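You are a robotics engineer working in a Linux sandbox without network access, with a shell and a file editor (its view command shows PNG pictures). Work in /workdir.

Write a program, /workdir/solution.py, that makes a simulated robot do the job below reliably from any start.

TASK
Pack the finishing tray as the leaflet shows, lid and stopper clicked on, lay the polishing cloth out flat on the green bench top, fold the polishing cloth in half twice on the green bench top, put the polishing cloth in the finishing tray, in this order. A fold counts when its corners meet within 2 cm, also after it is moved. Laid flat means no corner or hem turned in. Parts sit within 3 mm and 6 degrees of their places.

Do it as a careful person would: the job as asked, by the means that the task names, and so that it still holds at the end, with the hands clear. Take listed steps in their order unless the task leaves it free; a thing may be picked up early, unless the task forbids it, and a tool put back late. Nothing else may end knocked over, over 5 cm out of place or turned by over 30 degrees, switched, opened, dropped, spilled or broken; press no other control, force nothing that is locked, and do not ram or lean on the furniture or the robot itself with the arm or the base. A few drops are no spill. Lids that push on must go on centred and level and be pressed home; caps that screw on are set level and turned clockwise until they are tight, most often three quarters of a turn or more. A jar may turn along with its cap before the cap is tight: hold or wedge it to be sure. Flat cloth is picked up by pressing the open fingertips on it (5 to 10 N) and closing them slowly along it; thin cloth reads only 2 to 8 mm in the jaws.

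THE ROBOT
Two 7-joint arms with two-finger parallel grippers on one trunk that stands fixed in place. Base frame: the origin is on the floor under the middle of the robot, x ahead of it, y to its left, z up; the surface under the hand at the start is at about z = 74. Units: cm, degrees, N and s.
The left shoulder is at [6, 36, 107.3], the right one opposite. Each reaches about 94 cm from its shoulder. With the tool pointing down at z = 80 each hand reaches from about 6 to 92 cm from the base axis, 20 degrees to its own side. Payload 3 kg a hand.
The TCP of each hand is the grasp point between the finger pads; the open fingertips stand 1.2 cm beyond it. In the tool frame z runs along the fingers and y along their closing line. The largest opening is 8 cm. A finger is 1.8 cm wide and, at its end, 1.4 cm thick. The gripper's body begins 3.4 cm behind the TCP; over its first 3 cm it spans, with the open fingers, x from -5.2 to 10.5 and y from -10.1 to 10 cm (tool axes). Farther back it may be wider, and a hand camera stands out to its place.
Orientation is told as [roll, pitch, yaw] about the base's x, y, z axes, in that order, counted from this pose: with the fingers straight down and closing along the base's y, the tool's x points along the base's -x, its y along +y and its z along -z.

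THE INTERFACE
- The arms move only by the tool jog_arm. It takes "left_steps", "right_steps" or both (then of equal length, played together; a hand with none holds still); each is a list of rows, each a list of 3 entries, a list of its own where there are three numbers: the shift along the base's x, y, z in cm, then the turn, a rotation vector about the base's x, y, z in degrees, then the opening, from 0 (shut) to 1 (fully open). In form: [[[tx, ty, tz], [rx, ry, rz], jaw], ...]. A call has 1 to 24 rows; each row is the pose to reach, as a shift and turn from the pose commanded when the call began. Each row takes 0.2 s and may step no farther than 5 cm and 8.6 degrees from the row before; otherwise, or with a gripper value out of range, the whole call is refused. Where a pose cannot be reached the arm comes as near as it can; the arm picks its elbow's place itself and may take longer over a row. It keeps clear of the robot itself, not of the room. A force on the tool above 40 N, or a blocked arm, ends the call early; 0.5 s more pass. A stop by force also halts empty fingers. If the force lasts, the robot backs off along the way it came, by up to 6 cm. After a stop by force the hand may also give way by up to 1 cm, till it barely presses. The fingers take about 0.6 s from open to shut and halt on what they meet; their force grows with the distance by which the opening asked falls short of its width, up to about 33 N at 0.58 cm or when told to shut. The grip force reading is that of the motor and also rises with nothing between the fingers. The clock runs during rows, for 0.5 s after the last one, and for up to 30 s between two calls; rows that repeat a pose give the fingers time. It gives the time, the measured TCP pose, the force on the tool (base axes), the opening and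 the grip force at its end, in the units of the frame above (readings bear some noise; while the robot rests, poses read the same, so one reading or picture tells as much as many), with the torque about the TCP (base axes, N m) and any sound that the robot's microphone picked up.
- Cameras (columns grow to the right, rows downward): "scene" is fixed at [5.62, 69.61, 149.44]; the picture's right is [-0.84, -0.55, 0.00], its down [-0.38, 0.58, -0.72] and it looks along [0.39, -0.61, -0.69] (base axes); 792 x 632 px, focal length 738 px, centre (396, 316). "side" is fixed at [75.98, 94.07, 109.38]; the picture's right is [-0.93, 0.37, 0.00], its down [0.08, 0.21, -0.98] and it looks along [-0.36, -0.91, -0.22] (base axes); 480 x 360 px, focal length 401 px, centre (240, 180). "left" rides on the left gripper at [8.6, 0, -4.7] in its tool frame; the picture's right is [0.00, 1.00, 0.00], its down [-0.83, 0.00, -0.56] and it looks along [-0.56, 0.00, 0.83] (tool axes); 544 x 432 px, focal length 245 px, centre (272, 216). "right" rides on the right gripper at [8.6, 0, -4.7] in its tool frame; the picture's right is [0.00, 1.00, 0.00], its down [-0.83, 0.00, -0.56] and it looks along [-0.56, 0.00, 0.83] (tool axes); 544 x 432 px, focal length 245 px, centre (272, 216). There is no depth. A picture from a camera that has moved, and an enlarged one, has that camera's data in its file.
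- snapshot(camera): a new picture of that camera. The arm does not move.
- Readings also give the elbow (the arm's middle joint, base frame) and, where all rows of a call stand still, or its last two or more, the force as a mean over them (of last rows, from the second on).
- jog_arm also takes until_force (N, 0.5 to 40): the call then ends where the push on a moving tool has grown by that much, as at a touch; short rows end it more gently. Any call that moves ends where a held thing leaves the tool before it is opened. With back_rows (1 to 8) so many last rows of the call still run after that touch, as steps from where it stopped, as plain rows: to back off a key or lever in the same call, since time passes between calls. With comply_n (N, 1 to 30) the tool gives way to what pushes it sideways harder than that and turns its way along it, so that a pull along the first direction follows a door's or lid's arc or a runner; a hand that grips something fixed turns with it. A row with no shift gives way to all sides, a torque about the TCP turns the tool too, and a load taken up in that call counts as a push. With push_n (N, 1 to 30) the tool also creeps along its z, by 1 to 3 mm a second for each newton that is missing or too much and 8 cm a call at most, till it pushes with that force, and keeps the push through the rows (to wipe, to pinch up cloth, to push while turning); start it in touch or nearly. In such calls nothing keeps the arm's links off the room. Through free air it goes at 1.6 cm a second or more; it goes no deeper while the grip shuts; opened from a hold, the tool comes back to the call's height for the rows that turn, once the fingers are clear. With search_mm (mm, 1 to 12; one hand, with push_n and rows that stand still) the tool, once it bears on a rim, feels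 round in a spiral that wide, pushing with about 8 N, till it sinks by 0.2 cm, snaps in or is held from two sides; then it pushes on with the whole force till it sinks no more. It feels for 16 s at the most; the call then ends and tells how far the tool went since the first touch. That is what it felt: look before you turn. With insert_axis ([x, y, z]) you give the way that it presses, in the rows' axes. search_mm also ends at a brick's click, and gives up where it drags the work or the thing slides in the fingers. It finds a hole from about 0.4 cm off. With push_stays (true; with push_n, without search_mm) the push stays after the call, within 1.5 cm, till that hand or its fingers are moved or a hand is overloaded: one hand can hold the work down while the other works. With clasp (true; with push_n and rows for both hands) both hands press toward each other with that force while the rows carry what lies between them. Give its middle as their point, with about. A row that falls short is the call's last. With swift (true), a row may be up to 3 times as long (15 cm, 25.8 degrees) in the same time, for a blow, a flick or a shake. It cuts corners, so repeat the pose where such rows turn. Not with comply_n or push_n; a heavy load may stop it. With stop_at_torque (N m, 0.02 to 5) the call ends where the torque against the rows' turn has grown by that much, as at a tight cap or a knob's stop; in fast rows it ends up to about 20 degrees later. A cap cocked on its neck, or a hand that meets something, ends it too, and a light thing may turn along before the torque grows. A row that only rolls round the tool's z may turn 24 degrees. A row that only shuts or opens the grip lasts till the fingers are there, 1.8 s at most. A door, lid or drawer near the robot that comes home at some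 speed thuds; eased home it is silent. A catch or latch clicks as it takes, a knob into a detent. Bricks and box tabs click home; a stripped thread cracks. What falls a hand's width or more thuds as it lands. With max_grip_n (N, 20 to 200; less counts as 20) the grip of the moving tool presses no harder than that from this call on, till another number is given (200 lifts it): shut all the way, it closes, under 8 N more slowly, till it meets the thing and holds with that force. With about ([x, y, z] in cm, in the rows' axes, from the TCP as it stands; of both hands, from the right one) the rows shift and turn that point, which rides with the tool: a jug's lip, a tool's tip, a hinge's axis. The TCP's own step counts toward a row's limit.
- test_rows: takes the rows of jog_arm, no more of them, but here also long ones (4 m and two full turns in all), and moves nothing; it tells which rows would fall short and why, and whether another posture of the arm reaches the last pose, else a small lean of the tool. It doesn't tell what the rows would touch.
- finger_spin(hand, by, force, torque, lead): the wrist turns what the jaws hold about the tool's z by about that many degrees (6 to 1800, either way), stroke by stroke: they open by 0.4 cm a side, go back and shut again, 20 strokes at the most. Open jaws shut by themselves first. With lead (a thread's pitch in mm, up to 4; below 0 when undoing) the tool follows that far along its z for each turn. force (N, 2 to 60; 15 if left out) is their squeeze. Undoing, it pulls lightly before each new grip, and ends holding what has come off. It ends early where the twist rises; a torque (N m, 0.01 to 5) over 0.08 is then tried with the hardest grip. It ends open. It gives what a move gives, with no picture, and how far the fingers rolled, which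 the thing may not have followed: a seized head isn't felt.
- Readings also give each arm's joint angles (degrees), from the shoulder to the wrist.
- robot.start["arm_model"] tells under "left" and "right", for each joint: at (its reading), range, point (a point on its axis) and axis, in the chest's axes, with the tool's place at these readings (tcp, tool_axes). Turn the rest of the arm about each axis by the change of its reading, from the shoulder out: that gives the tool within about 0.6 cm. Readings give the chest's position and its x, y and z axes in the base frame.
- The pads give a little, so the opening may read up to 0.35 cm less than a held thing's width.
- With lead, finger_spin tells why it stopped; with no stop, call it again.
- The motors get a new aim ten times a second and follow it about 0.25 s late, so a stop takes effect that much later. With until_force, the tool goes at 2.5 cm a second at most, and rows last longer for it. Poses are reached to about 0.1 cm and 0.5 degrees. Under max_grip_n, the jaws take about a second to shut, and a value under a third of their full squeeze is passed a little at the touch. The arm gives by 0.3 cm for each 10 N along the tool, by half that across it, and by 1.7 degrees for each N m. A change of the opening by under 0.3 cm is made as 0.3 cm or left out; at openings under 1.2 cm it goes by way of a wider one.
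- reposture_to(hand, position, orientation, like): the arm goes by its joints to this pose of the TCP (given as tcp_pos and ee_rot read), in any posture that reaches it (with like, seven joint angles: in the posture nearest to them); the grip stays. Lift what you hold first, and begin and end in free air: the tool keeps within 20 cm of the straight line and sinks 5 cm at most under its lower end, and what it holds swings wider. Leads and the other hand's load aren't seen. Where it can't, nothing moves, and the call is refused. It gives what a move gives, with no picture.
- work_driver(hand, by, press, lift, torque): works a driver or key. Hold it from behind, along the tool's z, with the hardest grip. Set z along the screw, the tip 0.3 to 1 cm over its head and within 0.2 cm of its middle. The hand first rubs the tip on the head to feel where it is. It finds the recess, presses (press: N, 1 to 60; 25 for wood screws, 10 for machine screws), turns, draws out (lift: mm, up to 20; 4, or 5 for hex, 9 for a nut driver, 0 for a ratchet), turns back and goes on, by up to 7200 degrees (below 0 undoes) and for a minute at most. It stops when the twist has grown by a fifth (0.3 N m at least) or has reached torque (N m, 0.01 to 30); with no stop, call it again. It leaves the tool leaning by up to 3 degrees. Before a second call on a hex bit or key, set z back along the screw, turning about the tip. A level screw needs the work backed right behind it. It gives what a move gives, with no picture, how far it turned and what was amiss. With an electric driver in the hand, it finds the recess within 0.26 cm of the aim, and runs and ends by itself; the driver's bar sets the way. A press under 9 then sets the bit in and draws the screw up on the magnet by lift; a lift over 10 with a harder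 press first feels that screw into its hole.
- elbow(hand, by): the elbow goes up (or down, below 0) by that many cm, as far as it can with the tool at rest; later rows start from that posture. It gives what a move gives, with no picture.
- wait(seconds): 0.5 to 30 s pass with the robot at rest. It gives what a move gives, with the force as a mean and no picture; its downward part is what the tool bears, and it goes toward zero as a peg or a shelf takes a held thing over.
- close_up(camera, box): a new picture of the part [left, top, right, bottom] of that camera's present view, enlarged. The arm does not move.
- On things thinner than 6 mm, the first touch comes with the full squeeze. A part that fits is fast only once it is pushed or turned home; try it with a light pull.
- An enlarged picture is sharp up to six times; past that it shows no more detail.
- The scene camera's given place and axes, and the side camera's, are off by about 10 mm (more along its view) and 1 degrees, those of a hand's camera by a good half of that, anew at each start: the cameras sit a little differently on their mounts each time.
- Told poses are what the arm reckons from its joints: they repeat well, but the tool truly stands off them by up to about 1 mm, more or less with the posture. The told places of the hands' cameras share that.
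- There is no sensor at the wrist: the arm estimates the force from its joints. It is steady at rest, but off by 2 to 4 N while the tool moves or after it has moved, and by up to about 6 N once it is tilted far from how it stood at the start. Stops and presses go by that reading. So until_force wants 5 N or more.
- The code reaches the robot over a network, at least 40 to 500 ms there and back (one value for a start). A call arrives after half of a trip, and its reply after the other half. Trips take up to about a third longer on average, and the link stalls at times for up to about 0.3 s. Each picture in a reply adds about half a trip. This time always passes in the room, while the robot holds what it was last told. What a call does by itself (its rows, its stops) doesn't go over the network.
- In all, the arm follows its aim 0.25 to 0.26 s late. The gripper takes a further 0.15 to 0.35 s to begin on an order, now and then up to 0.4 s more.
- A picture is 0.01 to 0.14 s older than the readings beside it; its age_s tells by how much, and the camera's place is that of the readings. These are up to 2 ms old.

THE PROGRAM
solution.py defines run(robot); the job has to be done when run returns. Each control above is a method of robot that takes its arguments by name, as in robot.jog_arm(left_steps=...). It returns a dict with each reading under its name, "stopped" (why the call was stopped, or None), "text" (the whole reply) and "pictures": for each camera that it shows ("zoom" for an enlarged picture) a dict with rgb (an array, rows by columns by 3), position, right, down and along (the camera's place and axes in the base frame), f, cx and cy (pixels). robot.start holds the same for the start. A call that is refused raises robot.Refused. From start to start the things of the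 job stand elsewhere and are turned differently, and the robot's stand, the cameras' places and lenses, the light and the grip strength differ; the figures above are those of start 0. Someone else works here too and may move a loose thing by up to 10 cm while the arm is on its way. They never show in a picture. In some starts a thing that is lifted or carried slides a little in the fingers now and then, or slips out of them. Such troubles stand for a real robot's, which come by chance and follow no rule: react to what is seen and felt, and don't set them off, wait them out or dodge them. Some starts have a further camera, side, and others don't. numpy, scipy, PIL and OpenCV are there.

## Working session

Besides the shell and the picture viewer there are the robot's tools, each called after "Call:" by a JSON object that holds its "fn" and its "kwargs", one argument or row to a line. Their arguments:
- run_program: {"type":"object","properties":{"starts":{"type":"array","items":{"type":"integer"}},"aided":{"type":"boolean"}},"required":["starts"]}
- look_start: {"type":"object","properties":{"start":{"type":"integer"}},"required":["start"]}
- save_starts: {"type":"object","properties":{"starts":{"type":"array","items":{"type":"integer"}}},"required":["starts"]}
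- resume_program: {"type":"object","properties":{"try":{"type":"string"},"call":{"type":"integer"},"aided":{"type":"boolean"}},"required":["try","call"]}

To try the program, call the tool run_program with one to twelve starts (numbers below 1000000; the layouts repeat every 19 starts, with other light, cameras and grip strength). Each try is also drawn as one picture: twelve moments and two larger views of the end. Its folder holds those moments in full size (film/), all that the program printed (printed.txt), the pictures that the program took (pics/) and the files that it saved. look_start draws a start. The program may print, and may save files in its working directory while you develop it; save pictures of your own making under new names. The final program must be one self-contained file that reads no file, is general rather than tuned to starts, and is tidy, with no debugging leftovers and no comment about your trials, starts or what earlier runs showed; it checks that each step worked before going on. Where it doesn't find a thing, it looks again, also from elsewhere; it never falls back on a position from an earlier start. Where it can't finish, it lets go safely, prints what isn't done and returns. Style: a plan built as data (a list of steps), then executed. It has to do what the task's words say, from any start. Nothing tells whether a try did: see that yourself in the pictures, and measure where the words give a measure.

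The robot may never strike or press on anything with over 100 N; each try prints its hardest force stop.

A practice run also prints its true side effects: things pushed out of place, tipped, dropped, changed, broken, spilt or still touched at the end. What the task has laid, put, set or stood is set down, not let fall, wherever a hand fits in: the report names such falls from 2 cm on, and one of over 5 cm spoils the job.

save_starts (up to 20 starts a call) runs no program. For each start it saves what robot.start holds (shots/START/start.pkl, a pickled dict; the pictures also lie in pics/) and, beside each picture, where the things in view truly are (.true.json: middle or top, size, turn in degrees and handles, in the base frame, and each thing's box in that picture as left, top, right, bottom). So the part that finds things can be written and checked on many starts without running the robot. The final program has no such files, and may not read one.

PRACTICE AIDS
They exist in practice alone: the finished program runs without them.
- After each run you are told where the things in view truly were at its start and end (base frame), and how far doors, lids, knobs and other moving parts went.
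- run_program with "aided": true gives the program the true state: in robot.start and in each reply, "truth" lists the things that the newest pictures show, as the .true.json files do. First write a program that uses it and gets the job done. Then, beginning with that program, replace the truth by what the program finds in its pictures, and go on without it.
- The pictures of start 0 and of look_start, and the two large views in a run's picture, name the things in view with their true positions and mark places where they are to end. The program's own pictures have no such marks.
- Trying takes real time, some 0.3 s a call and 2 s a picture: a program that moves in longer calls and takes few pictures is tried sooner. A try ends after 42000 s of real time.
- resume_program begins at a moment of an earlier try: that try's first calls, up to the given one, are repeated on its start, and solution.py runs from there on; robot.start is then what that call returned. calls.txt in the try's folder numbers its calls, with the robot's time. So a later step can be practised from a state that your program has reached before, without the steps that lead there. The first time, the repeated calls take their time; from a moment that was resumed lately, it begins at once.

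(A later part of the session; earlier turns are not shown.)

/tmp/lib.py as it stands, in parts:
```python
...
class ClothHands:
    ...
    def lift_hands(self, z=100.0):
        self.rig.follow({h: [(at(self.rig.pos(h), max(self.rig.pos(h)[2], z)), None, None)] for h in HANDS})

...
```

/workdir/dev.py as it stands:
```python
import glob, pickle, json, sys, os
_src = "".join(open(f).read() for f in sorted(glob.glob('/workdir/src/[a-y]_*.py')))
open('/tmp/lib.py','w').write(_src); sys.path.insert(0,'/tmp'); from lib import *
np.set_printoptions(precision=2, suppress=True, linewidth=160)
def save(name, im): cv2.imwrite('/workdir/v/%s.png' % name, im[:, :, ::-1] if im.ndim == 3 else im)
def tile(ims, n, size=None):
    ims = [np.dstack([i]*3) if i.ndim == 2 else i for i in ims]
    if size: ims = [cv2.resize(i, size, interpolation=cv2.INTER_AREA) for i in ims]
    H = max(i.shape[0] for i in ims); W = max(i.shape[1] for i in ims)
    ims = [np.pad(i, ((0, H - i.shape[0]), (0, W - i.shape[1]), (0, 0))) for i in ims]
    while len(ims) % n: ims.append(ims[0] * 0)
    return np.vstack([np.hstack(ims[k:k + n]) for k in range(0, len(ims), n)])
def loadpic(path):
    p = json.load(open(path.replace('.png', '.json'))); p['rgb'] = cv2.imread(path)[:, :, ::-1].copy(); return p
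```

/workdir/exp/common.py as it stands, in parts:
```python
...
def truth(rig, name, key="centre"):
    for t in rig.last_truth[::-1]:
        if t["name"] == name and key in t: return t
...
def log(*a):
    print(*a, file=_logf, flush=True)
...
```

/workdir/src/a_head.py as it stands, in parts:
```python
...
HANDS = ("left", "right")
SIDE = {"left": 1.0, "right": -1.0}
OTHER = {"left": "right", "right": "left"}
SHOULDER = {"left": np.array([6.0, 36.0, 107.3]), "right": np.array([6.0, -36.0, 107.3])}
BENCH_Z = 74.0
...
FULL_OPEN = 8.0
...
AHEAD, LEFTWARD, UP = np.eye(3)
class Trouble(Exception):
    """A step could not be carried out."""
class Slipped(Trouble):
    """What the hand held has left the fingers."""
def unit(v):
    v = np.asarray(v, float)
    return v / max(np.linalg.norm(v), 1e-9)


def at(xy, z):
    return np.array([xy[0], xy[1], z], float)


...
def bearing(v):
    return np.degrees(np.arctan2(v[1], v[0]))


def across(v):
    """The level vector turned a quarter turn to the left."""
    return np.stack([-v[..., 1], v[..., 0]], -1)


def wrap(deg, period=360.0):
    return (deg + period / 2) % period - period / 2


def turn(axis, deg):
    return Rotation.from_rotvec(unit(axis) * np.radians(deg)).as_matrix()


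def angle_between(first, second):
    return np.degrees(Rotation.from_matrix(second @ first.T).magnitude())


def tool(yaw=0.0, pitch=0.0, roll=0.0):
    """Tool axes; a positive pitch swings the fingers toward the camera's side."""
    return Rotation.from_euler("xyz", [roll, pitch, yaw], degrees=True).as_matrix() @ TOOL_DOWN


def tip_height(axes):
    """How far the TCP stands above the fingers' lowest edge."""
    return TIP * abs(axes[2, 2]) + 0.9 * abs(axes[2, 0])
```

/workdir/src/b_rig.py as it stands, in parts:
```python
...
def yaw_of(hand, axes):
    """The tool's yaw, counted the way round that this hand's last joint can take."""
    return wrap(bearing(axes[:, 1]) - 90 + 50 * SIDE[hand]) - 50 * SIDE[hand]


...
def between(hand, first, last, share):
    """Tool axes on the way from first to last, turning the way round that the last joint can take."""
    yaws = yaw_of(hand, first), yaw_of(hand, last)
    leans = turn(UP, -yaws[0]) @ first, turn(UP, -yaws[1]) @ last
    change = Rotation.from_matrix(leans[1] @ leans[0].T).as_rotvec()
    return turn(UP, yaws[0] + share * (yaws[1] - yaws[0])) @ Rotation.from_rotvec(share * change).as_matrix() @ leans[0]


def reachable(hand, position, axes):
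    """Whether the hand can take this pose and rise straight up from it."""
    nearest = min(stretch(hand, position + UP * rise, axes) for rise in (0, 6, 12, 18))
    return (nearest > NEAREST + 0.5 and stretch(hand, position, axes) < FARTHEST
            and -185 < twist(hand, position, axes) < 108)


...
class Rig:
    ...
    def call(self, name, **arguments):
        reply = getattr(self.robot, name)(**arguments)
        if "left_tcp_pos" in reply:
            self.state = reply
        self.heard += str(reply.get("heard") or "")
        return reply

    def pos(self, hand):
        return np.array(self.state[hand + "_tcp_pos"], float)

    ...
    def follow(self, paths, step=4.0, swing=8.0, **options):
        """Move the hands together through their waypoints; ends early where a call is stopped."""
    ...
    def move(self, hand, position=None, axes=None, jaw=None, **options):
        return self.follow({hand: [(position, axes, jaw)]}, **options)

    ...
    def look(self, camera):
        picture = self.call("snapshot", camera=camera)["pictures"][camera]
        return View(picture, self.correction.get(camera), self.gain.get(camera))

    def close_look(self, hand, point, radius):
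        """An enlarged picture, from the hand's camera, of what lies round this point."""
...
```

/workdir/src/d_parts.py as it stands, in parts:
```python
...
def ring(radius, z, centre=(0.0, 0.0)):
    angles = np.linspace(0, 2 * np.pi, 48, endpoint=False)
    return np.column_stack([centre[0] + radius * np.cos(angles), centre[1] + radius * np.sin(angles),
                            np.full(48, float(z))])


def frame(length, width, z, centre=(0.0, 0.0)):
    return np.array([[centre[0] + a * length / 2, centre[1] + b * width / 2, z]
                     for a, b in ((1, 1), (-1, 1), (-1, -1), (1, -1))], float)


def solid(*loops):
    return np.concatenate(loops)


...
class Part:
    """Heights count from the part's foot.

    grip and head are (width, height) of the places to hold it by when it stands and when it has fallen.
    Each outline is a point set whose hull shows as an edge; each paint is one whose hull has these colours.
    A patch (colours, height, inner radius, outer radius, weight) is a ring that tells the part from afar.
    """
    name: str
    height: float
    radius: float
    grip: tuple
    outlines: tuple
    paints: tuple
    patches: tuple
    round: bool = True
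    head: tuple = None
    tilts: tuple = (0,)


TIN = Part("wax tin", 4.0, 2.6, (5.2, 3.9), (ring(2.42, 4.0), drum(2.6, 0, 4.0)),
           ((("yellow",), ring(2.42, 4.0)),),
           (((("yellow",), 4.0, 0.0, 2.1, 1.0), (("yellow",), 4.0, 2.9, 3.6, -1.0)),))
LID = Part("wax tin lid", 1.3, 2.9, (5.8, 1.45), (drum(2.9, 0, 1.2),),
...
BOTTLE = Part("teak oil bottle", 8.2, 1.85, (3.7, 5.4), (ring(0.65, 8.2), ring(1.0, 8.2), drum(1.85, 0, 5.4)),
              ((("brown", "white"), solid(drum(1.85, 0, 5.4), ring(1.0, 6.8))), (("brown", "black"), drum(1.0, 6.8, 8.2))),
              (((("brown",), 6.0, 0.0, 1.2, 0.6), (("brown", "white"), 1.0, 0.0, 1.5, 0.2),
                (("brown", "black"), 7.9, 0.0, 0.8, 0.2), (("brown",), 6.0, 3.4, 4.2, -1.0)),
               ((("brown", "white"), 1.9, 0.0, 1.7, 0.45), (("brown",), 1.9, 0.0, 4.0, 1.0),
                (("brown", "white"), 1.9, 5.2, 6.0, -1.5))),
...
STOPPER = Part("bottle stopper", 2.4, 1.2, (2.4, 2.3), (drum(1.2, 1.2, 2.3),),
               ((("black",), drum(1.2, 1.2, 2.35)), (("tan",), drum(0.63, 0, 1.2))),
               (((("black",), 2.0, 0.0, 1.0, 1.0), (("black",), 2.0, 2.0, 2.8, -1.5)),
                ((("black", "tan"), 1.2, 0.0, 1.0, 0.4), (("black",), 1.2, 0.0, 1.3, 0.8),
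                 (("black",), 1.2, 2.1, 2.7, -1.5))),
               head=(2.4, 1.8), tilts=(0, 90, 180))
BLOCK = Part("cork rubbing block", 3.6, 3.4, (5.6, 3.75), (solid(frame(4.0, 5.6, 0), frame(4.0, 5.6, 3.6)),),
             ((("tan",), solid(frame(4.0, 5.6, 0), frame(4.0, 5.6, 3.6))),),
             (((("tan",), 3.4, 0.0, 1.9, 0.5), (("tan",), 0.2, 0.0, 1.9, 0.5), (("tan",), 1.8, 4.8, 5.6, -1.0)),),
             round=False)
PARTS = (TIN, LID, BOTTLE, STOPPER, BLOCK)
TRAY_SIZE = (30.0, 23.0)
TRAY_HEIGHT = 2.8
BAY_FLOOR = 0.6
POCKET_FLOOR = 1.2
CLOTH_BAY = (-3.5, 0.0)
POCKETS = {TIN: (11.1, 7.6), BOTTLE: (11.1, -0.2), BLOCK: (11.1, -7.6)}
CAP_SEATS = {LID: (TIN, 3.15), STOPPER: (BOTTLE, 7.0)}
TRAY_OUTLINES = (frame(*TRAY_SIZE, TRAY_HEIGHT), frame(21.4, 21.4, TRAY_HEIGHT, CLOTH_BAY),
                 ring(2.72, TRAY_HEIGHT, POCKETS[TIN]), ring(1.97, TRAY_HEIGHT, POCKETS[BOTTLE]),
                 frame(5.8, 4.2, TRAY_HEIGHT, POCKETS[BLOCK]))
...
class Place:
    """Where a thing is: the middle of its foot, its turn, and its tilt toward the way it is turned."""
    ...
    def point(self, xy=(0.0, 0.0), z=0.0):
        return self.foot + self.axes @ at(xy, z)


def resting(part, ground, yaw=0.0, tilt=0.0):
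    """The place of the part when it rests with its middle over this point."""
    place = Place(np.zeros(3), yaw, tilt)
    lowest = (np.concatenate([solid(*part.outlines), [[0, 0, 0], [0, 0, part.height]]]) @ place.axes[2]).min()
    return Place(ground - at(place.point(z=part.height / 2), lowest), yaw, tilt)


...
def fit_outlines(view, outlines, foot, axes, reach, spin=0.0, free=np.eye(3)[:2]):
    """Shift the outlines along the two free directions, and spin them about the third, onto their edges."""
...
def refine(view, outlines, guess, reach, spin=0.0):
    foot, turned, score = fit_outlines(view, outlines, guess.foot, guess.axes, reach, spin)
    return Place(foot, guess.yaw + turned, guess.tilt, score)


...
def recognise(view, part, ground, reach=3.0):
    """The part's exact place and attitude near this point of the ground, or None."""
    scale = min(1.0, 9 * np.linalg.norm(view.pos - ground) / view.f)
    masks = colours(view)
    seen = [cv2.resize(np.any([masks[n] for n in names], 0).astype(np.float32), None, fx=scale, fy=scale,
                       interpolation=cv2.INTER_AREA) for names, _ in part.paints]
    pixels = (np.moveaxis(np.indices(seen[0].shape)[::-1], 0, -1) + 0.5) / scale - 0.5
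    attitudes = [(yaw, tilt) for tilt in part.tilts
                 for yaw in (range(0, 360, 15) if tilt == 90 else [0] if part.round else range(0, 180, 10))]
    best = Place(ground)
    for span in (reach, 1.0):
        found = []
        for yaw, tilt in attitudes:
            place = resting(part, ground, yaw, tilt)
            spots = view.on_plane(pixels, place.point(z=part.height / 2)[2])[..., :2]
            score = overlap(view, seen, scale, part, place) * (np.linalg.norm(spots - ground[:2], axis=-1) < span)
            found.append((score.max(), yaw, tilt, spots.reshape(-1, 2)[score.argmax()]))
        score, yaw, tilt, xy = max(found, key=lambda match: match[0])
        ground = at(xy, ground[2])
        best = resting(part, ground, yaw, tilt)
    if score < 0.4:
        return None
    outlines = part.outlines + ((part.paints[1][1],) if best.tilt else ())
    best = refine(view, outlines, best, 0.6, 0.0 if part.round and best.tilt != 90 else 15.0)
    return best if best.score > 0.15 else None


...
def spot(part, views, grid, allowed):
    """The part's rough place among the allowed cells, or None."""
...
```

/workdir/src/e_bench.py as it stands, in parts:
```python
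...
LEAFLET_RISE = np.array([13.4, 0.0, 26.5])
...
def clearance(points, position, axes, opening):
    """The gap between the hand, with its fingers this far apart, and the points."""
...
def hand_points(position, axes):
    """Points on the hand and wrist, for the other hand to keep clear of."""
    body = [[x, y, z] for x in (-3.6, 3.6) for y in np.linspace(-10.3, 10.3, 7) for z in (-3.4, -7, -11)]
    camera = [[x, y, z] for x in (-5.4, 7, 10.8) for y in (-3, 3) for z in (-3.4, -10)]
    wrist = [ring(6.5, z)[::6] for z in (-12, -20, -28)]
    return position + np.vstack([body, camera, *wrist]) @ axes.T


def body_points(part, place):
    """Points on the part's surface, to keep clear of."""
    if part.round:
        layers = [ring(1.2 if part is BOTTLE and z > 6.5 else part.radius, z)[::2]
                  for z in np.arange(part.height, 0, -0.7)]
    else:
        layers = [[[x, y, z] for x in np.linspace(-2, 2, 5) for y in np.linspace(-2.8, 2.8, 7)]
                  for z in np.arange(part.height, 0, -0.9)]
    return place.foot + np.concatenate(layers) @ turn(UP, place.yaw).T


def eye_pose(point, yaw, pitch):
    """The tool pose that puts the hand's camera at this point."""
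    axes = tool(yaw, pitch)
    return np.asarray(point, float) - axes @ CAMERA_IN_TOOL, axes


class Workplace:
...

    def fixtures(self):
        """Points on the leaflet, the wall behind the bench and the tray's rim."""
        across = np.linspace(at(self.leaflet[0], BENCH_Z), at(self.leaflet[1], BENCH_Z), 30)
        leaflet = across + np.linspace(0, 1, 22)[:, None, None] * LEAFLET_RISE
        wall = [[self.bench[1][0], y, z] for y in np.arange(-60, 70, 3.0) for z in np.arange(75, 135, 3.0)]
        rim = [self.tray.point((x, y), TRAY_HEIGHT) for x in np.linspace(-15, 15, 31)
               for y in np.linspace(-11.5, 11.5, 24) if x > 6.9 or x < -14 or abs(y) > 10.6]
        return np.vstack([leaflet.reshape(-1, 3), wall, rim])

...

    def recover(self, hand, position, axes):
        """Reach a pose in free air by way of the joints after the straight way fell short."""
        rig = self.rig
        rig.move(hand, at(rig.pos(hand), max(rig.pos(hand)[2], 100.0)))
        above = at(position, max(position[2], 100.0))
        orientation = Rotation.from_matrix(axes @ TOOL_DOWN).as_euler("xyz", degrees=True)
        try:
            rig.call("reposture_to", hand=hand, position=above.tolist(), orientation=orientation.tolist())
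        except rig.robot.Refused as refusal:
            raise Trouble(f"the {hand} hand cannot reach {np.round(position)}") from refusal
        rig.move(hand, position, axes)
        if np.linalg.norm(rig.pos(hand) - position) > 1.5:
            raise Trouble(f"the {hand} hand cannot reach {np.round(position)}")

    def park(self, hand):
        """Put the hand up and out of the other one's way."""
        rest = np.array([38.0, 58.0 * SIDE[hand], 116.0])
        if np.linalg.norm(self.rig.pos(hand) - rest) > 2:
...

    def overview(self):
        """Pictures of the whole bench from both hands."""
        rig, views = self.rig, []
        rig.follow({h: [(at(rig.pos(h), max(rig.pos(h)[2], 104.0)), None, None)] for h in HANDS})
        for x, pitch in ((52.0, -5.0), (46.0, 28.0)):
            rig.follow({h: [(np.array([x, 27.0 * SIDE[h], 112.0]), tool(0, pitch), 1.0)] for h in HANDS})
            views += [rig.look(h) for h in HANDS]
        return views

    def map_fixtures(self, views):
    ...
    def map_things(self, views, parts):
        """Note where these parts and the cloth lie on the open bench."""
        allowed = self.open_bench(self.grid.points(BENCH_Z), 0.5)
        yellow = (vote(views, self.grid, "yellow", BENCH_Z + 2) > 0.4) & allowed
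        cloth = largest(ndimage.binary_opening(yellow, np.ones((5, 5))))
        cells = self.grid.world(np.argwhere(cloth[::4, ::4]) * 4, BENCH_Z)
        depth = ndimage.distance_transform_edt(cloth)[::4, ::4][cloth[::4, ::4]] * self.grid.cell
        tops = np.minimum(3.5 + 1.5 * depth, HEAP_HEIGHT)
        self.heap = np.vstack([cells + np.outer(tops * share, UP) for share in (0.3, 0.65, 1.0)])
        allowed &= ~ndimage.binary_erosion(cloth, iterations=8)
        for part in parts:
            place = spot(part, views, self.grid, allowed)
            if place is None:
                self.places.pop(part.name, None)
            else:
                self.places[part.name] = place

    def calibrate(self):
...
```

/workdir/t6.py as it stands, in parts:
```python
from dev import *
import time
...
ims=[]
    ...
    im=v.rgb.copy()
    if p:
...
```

View /workdir/v/a.png

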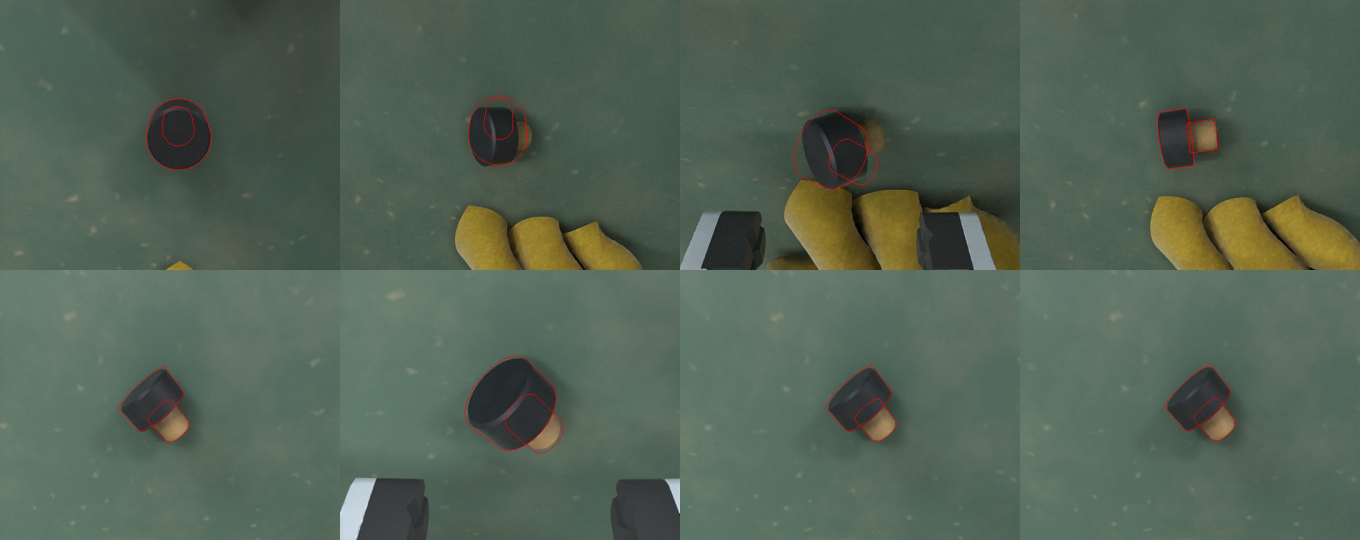

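```bash
cd /workdir && python3 - <<'E'
def sub(path, old, new, count=1):
    s=open(path).read(); assert old in s, (path, old[:60]); open(path,'w').write(s.replace(old,new,count))
p='src/d_parts.py'
sub(p,'tilts=(0, 90, 180))','tilts=(0, 65, 90, 180))')
sub(p,'''    tilts: tuple = (0,)
''','''    tilts: tuple = (0,)

    @property
    def hull(self):
        return solid(*self.outlines, *(points for _, points in self.paints))
''')
sub(p,'''    lowest = (np.concatenate([solid(*part.outlines), [[0, 0, 0], [0, 0, part.height]]]) @ place.axes[2]).min()
''','''    lowest = (part.hull @ place.axes[2]).min()
''')
sub(p,'if tilt == 90 else','if tilt % 180 else')
sub(p,'part.round and best.tilt != 90 else','part.round and best.tilt % 180 == 0 else')

p='src/e_bench.py'
s=open(p).read()
a=s.index('def body_points'); b=s.index('def eye_pose')
s=s[:a]+'''def body_points(part, place):
    """Points on the part's surface, to keep clear of."""
    if part.round:
        layers = [ring(1.2 if part is BOTTLE and z > 6.5 else part.radius, z)[::2]
                  for z in np.arange(part.height, 0, -0.7)]
    else:
        layers = [[[x, y, z] for x in np.linspace(-2, 2, 5) for y in np.linspace(-2.8, 2.8, 7)]
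                  for z in np.arange(part.height, 0, -0.9)]
    return place.foot + np.concatenate(layers) @ place.axes.T


'''+s[b:]
a=s.index('    def fixtures'); b=s.index('    def recover')
s=s[:a]+'''    def backdrop(self):
        """Points on the leaflet and on the wall behind the bench."""
        foot = np.linspace(at(self.leaflet[0], BENCH_Z), at(self.leaflet[1], BENCH_Z), 30)
        leaflet = foot + np.linspace(0, 1, 22)[:, None, None] * LEAFLET_RISE
        wall = [[self.bench[1][0], y, z] for y in np.arange(-60, 70, 4.0) for z in np.arange(75, 135, 4.0)]
        return np.vstack([leaflet.reshape(-1, 3), wall])

    def clutter(self, but=None):
        """Points on the tray's rim, the heaped cloth and the parts."""
        rim = np.array([[x, y, TRAY_HEIGHT] for x in np.linspace(-15, 15, 31) for y in np.linspace(-11.5, 11.5, 24)
                        if x > 6.9 or x < -14 or abs(y) > 10.6])
        parts = [body_points(part, place) for part, place in self.places.items() if part is not but]
        return np.vstack([self.tray.foot + rim @ self.tray.axes.T, self.heap, *parts])

    def obstacles(self, but=None):
        return np.vstack([self.backdrop(), self.clutter(but)])

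    def tray_local(self, xy):
        return (np.asarray(xy, float)[..., :2] - self.tray.foot[:2]) @ self.tray.axes[:2, :2]

    def in_bay(self, xy, margin=0.0):
        return np.all(np.abs(self.tray_local(xy) - CLOTH_BAY) < BAY_SIDE / 2 - margin, -1)

    def open_bench(self, xy, margin=0.0):
        """Whether these points are on the green top, off the tray and not under the leaflet."""
        xy = np.asarray(xy, float)[..., :2]
        inside = np.all((xy > self.bench[0] + margin) & (xy < self.bench[1] - margin), -1)
        on_tray = np.all(np.abs(self.tray_local(xy)) < np.array(TRAY_SIZE) / 2 + margin, -1)
        face = np.interp(xy[..., 1], self.leaflet[:, 1], self.leaflet[:, 0])
        behind = ((xy[..., 0] > face - margin) & (xy[..., 1] > self.leaflet[0, 1] - margin)
                  & (xy[..., 1] < self.leaflet[1, 1] + margin))
        return inside & ~on_tray & ~behind

    def travel(self, hand, position, axes, jaw=None, height=None):
        """Go up, across and down, at a height that clears the leaflet."""
        rig = self.rig
        start, first = rig.pos(hand), rig.axes(hand)
        height = max(start[2], position[2]) if height is None else height
        backdrop = self.backdrop()
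        poses = [(start + share * (position - start), between(hand, first, axes, share))
                 for share in np.linspace(0.1, 0.9, 9)]
        while height < 112 and min(clearance(backdrop, at(p, height), a, FULL_OPEN) for p, a in poses) < 1.0:
            height += 2.0
        path = [(at(start, height), None, None)] if abs(height - start[2]) > 0.3 else []
        path += [(at(poses[4][0], height), poses[4][1], jaw), (at(position, height), axes, jaw)]
        if abs(height - position[2]) > 0.01:
            path.append((position, axes, jaw))
        rig.follow({hand: path})
        if np.linalg.norm(rig.pos(hand) - position) > 1.5:
            self.recover(hand, position, axes)

'''+s[b:]
s=s.replace('''        allowed &= ~ndimage.binary_erosion(cloth, iterations=8)
        for part in parts:
            place = spot(part, views, self.grid, allowed)
            if place is None:
                self.places.pop(part.name, None)
            else:
                self.places[part.name] = place
''','''        allowed &= ~ndimage.binary_erosion(cloth, iterations=8)
        bay = self.in_bay(self.grid.points(BENCH_Z), 0.8)
        for part in parts:
            self.places.pop(part, None)
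            place = spot(part, views, self.grid, allowed | (bay & (part is not BLOCK)))
            if place is not None:
                self.places[part] = Place(place.foot + UP * BAY_FLOOR * self.in_bay(place.foot))
''')
s=s.replace('''    def overview(self):
        """Pictures of the whole bench from both hands."""
        rig, views = self.rig, []
        rig.follow({h: [(at(rig.pos(h), max(rig.pos(h)[2], 104.0)), None, None)] for h in HANDS})
        for x, pitch in ((52.0, -5.0), (46.0, 28.0)):
            rig.follow({h: [(np.array([x, 27.0 * SIDE[h], 112.0]), tool(0, pitch), 1.0)] for h in HANDS})
            views += [rig.look(h) for h in HANDS]
        return views
''','''    def lift_hands(self, z=102.0):
        rig = self.rig
        if min(rig.pos(h)[2] for h in HANDS) < z - 1:
            rig.follow({h: [(at(rig.pos(h), max(rig.pos(h)[2], z)), None, None)] for h in HANDS})

    def views_from(self, poses):
        """Bring both open hands to these poses, high over the bench, and take their pictures."""
        rig = self.rig
        self.lift_hands()
        rig.follow({h: [((rig.pos(h) + position) / 2, between(h, rig.axes(h), axes, 0.5), 1.0), (position, axes, 1.0)]
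                    for h, (position, axes) in poses.items()})
        for h, (position, axes) in poses.items():
            if np.linalg.norm(rig.pos(h) - position) > 6 or angle_between(rig.axes(h), axes) > 15:
                self.recover(h, position, axes)
        return [rig.look(h) for h in HANDS]

    def overview(self, apart=27.0, z=112.0):
        """Pictures of the whole bench from both hands."""
        return [view for x, pitch in ((52.0, -5.0), (46.0, 28.0)) for view in
                self.views_from({h: (np.array([x, apart * SIDE[h], z]), tool(0, pitch)) for h in HANDS})]
''')
open(p,'w').write(s)
sub('src/d_parts.py','BAY_FLOOR = 0.6','BAY_SIDE = 21.4\nBAY_FLOOR = 0.6')
sub('src/d_parts.py','frame(21.4, 21.4, TRAY_HEIGHT, CLOTH_BAY)','frame(BAY_SIDE, BAY_SIDE, TRAY_HEIGHT, CLOTH_BAY)')
E
cat > src/f_pack.py <<'E'


# ---------------------------------------------------------------- packing the tray

HOVER = 9.0
STAND_OFF = 4.0
ERECTING_PITCH = 40.0


@dataclass
class Grasp:
    """A way to take a part; it is ready if the part can go from it straight into the tray."""
    cost: float
    hand: str
    position: np.ndarray
    axes: np.ndarray
    width: float
    ready: bool


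def hover_pose(top, axes):
    """A pose from which the camera sees this point well, clear of the fingers and what they hold."""
    return at(top[:2] - STAND_OFF * unit(axes[:2, 0]), max(top[2] + HOVER, 85.5)), axes


def top_of(part, place):
    return at(place.point(z=part.height / 2), body_points(part, place)[:, 2].max())


def grips(hand, part, place):
    """(yaw, pitch, position, width, ready) for each way in which the fingers fit the part as it is."""
    around = bearing(place.foot - SHOULDER[hand]) + np.arange(-170, 171, 10)
    if place.tilt == 0:
        width, height = part.grip
        return [(yaw, pitch, place.foot + UP * (height + np.sin(np.radians(abs(pitch)))), width, pitch == 0)
                for pitch in (0, 15, -15, 30, -30) for yaw in (around if part.round else (place.yaw, place.yaw + 180))]
    width, head = part.head[0], place.point(z=part.head[1])
    if place.tilt == 180:
        return [(yaw, -25, head + UP * 1.0, width, False) for yaw in around]
    erecting = (place.yaw, ERECTING_PITCH, head - 0.55 * tool(place.yaw, ERECTING_PITCH)[:, 2], width, part is STOPPER)
    body = (head, width) if part is STOPPER else (place.point(z=3.4), part.grip[0])
    return [erecting] + [(place.yaw + flip, pitch, body[0] + UP * 0.3, body[1], False)
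                         for flip in (0, 180) for pitch in (0, 15)]


def grasps(hand, part, place, obstacles):
    """The hand's possible grasps of the part, best first."""
    top, found = top_of(part, place), []
    obstacles = obstacles[np.linalg.norm(obstacles[:, :2] - top[:2], axis=1) < 30]
    for yaw, pitch, position, width, ready in grips(hand, part, place):
        axes = tool(yaw, pitch)
        hover, ready = hover_pose(top, axes), ready and hand == "right"
        if not (reachable(hand, position, axes) and reachable(hand, *hover)):
            continue
        gap = min(clearance(obstacles, position, axes, width + 2.0), clearance(obstacles, *hover, FULL_OPEN))
        if gap > 0.2:
            lean = -1.5 if pitch == ERECTING_PITCH else abs(pitch) / 10
            swivel = abs(wrap(yaw - 0.7 * bearing(place.foot - SHOULDER[hand]))) / 60
            found.append(Grasp(swivel + lean + 3 * max(0, 2.0 - gap) + 3 * (not ready), hand, position, axes, width, ready))
    return sorted(found, key=lambda grasp: grasp.cost)


class Packer:
    """Moves the kit's parts from the bench into the tray."""

    def __init__(self, site):
        self.site, self.rig = site, site.rig
        self.packed = []
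        self.part = self.grasp = self.offset = self.attitude = None

    def find(self, part):
        """Look over the whole bench again, and from elsewhere if need be."""
        site = self.site
        for apart, z in ((27.0, 112.0), (17.0, 104.0), (38.0, 106.0)):
            site.map_things(site.overview(apart, z), [p for p in PARTS if p not in self.packed])
            if part in site.places:
                return
        raise Trouble(f"the {part.name} is not in sight")

    def options(self, part):
        place, obstacles = self.site.places[part], self.site.obstacles(part)
        found = sorted((g for h in HANDS for g in grasps(h, part, place, obstacles)), key=lambda grasp: grasp.cost)
        if not found:
            raise Trouble(f"no hand fits round the {part.name}")
        return found

    def measure(self, hand, part, guess):
        """The part's exact place from the hand's present pose, or None if it is not near the guess."""
        middle = guess.point(z=part.height / 2)
        ground = at(middle, BENCH_Z + BAY_FLOOR * self.site.in_bay(middle))
        return recognise(self.rig.close_look(hand, middle, max(part.radius, part.height / 2) + 4.5), part, ground)

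    def fetch(self, part):
        """Get the part into the right hand, by way of a better spot on the bench where that is needed."""
        rig, site = self.rig, self.site
        for _ in range(12):
            if part not in site.places:
                self.find(part)
            aim = self.options(part)[0]
            site.park(OTHER[aim.hand])
            site.travel(aim.hand, *hover_pose(top_of(part, site.places[part]), aim.axes), jaw=1.0)
            place = self.measure(aim.hand, part, site.places.pop(part))
            log("measured", part.name, place, truth(rig, part.name))
            if place is None:
                continue
            site.places[part] = place
            options = self.options(part)
            near = [g for g in options if g.hand == aim.hand and g.cost < options[0].cost + 1.5
                    and angle_between(g.axes, rig.axes(g.hand)) < 25]
            if not near:
                continue
            if not self.take(part, site.places.pop(part), near[0]):
                continue
            if self.grasp.ready:
                return
            self.relay(place)
        raise Trouble(f"the {part.name} could not be picked up")

    def take(self, part, place, grasp):
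        """Close the fingers on the part; False if it has been moved meanwhile or was missed."""
        rig, hand = self.rig, grasp.hand
        opening = min(1.0, (grasp.width + 2.0) / FULL_OPEN)
        above = at(grasp.position, top_of(part, place)[2] + tip_height(grasp.axes) + 1.5)
        rig.follow({hand: [(at(above, rig.pos(hand)[2]), grasp.axes, opening), (above, None, None)]}, step=3.0)
        view = rig.close_look(hand, place.point(z=part.height / 2), max(part.radius, part.height / 2) + 3.0)
        again = refine(view, part.outlines, place, 0.7)
        if (again.score > 0.13 and np.linalg.norm(again.foot - place.foot) < 0.45
                and not rig.move(hand, grasp.position, grasp.axes, step=0.5, until_force=9.0)["stopped"]):
            rig.follow({hand: [(None, None, (grasp.width + 0.3) / FULL_OPEN), (None, None, 0.0)]})
            axes = rig.axes(hand)
            upright = Place(place.foot, yaw_of(hand, axes), place.tilt) if part.round and place.tilt % 180 == 0 else place
            self.part, self.grasp = part, grasp
            self.offset = (place.foot - rig.pos(hand)) @ axes * [1, 0, 1]
            self.attitude = axes.T @ turn(UP, wrap(yaw_of(hand, axes) - upright.yaw, 180)) @ upright.axes
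            in_hand(self, "taken")
            if self.holding():
                return True
            rig.move(hand, jaw=opening)
        self.part = None
        rig.move(hand, above + UP * HOVER)
        return False

    def holding(self):
        return abs(self.rig.width(self.grasp.hand) - self.grasp.width + 0.1) < 0.45

    def check_hold(self):
        """Make sure of the load, and note how far it has slid in the fingers."""
        rig, part, hand = self.rig, self.part, self.grasp.hand
        if not self.holding():
            raise Slipped(f"the {part.name} left the fingers")
        position, axes = rig.pos(hand), rig.axes(hand)
        foot = position + axes @ self.offset
        view = rig.close_look(hand, foot + axes @ self.attitude[:, 2] * part.height / 2, part.radius + 3.0)
        slid, turned, score = fit_outlines(view, part.outlines, foot, axes @ self.attitude, 1.0, 10.0, axes.T[[2, 0]])
        log("slid", part.name, np.round((slid - foot) @ axes, 2), round(turned, 1), round(score, 2))
        in_hand(self, "held")

    def tool_pose(self, place):
        """The tool pose that puts the held part in this place."""
        axes = place.axes @ self.attitude.T
        return place.foot - axes @ self.offset, axes

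    def route(self, position, axes, aside):
        """Poses that carry the load there on a bent line, each as low as the things beneath it allow."""
        rig, hand = self.rig, self.grasp.hand
        start, clutter, backdrop = rig.pos(hand), self.site.clutter(), self.site.backdrop()
        way, load = position[:2] - start[:2], self.offset + self.part.hull @ self.attitude.T
        poses, heights = [], []
        for share in np.linspace(0, 1, int(np.linalg.norm(way) / 3) + 6):
            xy = start[:2] + share * way + aside * np.sin(np.pi * share) * across(unit(way))
            now = between(hand, rig.axes(hand), axes, share)
            hang = max(-(load @ now[2]).min(), tip_height(now))
            body = hand_points(np.zeros(3), now)[:, 2].min()
            gaps = np.linalg.norm(clutter[:, :2] - xy, axis=1)
            z = max(clutter[gaps < np.linalg.norm(load @ now[:2].T, axis=1).max() + 4.0, 2].max(initial=BENCH_Z) + 1.0 + hang,
                    clutter[gaps < 12.5, 2].max(initial=BENCH_Z - 1) + 1.7 - body)
            while z < 112 and clearance(backdrop, at(xy, z), now, self.grasp.width) < 1.0:
                z += 1.5
            poses.append((xy, now))
            heights.append(z)
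        heights = np.array(heights)
        heights[-1] = max(heights[-1], position[2])
        steps = np.abs(np.subtract.outer(*[np.arange(len(heights))] * 2))
        heights = (heights - 3.5 * np.maximum(steps - 1, 0)).max(1)
        return [(at(xy, z), now, None) for (xy, now), z in zip(poses, heights)]

    def carry(self, position, axes):
        """Carry the held part there by the way that keeps it lowest over the bench."""
        rig, hand = self.rig, self.grasp.hand

        def cost(aside, path):
            points = np.array([pose[0] for pose in path])
            overhang = np.maximum(self.site.bench[0][0] + 7 - points[:, 0], 0)
            awkward = [not reachable(hand, *pose[:2]) for pose in path]
            return points[:, 2].mean() + abs(aside) / 12 + 2 * overhang.mean() + 10 * np.mean(awkward)

        routes = [(aside, self.route(position, axes, aside)) for aside in (0, 6, -6, 12, -12)]
        path = min(routes, key=lambda route: cost(*route))[1]
        rig.follow({hand: path + [(position, axes, None)]})
        if self.holding() and np.linalg.norm(rig.pos(hand) - position) > 1.5:
            self.site.recover(hand, position, axes)
        self.check_hold()

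    def touch_down(self, position, axes):
        """Lower the hand gently to this pose or to the first touch; how far above the pose it ended."""
        hand = self.grasp.hand
        self.rig.move(hand, position - UP * 0.3, axes, step=0.3, until_force=6.0)
        return self.rig.pos(hand)[2] - position[2]

    def let_go(self):
        rig, hand = self.rig, self.grasp.hand
        rig.move(hand, jaw=(self.grasp.width + 1.4) / FULL_OPEN)
        rig.move(hand, rig.pos(hand) + UP * HOVER, step=2.0)
        self.part = None

    def relay(self, was):
        """Set the held part down on a free spot, in an attitude nearer to the one that the right hand needs."""
        site, part, hand = self.site, self.part, self.grasp.hand
        erecting = part is BOTTLE and self.grasp.width == part.head[0]
        tilt = -100 if was.tilt == 180 else 0 if erecting else was.tilt
        points = site.obstacles()
        wish = np.array([np.clip(site.leaflet[:, 0].min() - 17, 40.0, 48.0), max(site.tray.foot[1] + 30, -4.0)])
        spots = np.array([wish + (dx, dy) for dx in np.arange(-10, 11, 2.0) for dy in np.arange(-10, 25, 2.0)])
        spots = spots[site.open_bench(spots, 6.0)]
        room = np.array([np.linalg.norm(points[:, :2] - xy, axis=1).min() for xy in spots])
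        for xy in spots[np.argsort(np.linalg.norm(spots - wish, axis=1) + 6 * np.maximum(0, 12.5 - room))][:40]:
            for yaw in (-20, 20, -60, -100, 60, -160, 160, 100):
                place = resting(part, at(xy, BENCH_Z), yaw, tilt)
                position, axes = self.tool_pose(place)
                rise = max(0.0, BENCH_Z + 0.2 - hand_points(position, axes)[:, 2].min())
                after = resting(part, at(xy, BENCH_Z), yaw + 180, 90) if tilt < 0 else place
                if (rise < 1.5 and reachable(hand, position, axes)
                        and clearance(points, position, axes, self.grasp.width + 1.4) > 1.0
                        and any(g.ready or after.tilt for g in grasps("right", part, after, points)[:1])):
                    self.carry(position + UP * (rise + 1.2), axes)
                    self.touch_down(position + UP * (rise + 0.3 * (rise > 0)), axes)
                    self.let_go()
                    site.places[part] = after
                    return
        raise Trouble(f"there is no room to set the {part.name} down")

    def measure_tray(self):
        """Measure the tray from the right hand, and carry the packed parts' places along with it."""
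        site = self.site
        view = self.rig.look("right")
        tray = refine(view, TRAY_OUTLINES[1:], site.tray, 0.8, 1.0)
        if tray.score < 0.2:
            tray = max(tray, refine(view, TRAY_OUTLINES, site.tray, 6.0, 10.0), key=lambda place: place.score)
        log("tray", tray)
        if tray.score < 0.12:
            raise Trouble("the tray is not where it was")
        site.tray = tray
        site.places.update({part: self.home(part) for part in self.packed})

    def home(self, part):
        """Where the leaflet shows the part."""
        base, rise = CAP_SEATS.get(part, (part, 0.0))
        tray = self.site.tray
        return Place(tray.point(POCKETS[base], POCKET_FLOOR + rise), tray.yaw + (0.0 if part.round else 90.0))

    def line_up(self, position, axes):
        rig = self.rig
        rig.follow({"right": [(at(position, rig.pos("right")[2]), axes, None), (position, None, None)]}, step=2.0)
        for _ in range(2):
            if np.linalg.norm((rig.pos("right") - position)[:2]) > 0.04:
                rig.move("right", position, axes)

    def feel_in(self, force):
        still = [[[0, 0, 0], [0, 0, 0], self.rig.jaw["right"]]] * 4
        self.rig.call("jog_arm", right_steps=still, push_n=force, search_mm=5, insert_axis=[0, 0, -1])

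    def over(self, top):
        """Carry the held part to where the camera has a good view of this point of the tray."""
        yaw = yaw_of("right", self.tool_pose(self.home(self.part))[1])
        self.carry(*hover_pose(top, tool(yaw)))
        self.measure_tray()

    def seat(self, part):
        """Stand the part in its pocket."""
        rig, site = self.rig, self.site
        self.fetch(part)
        for _ in range(3):
            self.over(site.tray.point(POCKETS[part], TRAY_HEIGHT))
            position, axes = self.tool_pose(self.home(part))
            self.line_up(position + UP * (TRAY_HEIGHT - POCKET_FLOOR + 0.6), axes)
            if self.touch_down(position, axes) > 0.8:
                self.feel_in(12.0)
            log(part.name, "short", round(rig.pos("right")[2] - position[2], 2))
            if rig.pos("right")[2] - position[2] < 0.8:
                self.let_go()
                return self.confirm(part)
        raise Trouble(f"the {part.name} does not go into its pocket")

    def cap(self, part):
        """Click the part on to its base in the tray."""
        rig, site = self.rig, self.site
        base, rise = CAP_SEATS[part]
        self.fetch(part)
        for _ in range(3):
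            top = self.home(base).foot + UP * base.height
            self.over(top)
            below = refine(rig.close_look("right", top, base.radius + 2.5), base.outlines, self.home(base), 0.5)
            position, axes = self.tool_pose(Place(below.foot + UP * rise, site.tray.yaw))
            self.line_up(position + UP * (base.height - rise + 0.6), axes)
            rig.heard = ""
            self.touch_down(position, axes)
            if "snap" not in rig.heard:
                self.feel_in(30.0)
            log(part.name, "short", round(rig.pos("right")[2] - position[2], 2), rig.heard)
            if "snap" in rig.heard:
                self.let_go()
                return self.confirm(part)
        raise Trouble(f"the {part.name} does not click on")

    def confirm(self, part):
        """See that the part sits where the leaflet shows it."""
        rig, home = self.rig, self.home(part)
        rig.move("right", *hover_pose(home.foot + UP * part.height, tool(yaw_of("right", rig.axes("right")))), jaw=1.0)
        seen = refine(rig.close_look("right", home.foot + UP * part.height / 2, part.radius + 3.0), part.outlines, home, 0.6)
        log("confirm", part.name, np.round(seen.foot - home.foot, 2), round(seen.score, 2), truth(rig, part.name))
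        if seen.score < 0.15 or np.linalg.norm(seen.foot - home.foot) > 0.55:
            raise Trouble(f"the {part.name} does not sit in its place")
        self.packed.append(part)
        self.site.places[part] = home

    def put_aside(self):
        """After a failed step, set down what the hand may still hold."""
        if self.part is not None and self.holding():
            self.relay(Place(np.zeros(3)))
        self.part = None
E
python3 t6.py
```

```text
105 Place(foot=array([54.76, 17.31, 74.  ]), yaw=np.float64(0.0), tilt=0, score=np.float64(0.3933588537650837)) 0.51
120 Place(foot=array([55.67, 24.8 , 74.58]), yaw=np.float64(264.6075114470006), tilt=65, score=np.float64(0.26092268453736395)) 0.61
122 Place(foot=array([55.86, 24.88, 74.58]), yaw=np.float64(259.12362478293346), tilt=65, score=np.float64(0.22400996915567317)) 0.42
138 Place(foot=array([56.52, 25.39, 75.2 ]), yaw=np.float64(274.47850744232153), tilt=90, score=np.float64(0.32789613413543917)) 0.59
153 Place(foot=array([49.24, -3.34, 75.2 ]), yaw=np.float64(245.67739267108584), tilt=90, score=np.float64(0.2951703708414368)) 0.51
155 Place(foot=array([49.16, -3.35, 75.2 ]), yaw=np.float64(246.59137378176368), tilt=90, score=np.float64(0.27638113581604296)) 0.38
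167 Place(foot=array([49.23, -3.33, 75.2 ]), yaw=np.float64(245.67739267108584), tilt=90, score=np.float64(0.2949308897674978)) 0.53
182 Place(foot=array([49.17, -3.35, 75.2 ]), yaw=np.float64(246.04298511535697), tilt=90, score=np.float64(0.29838745679825207)) 0.52
```

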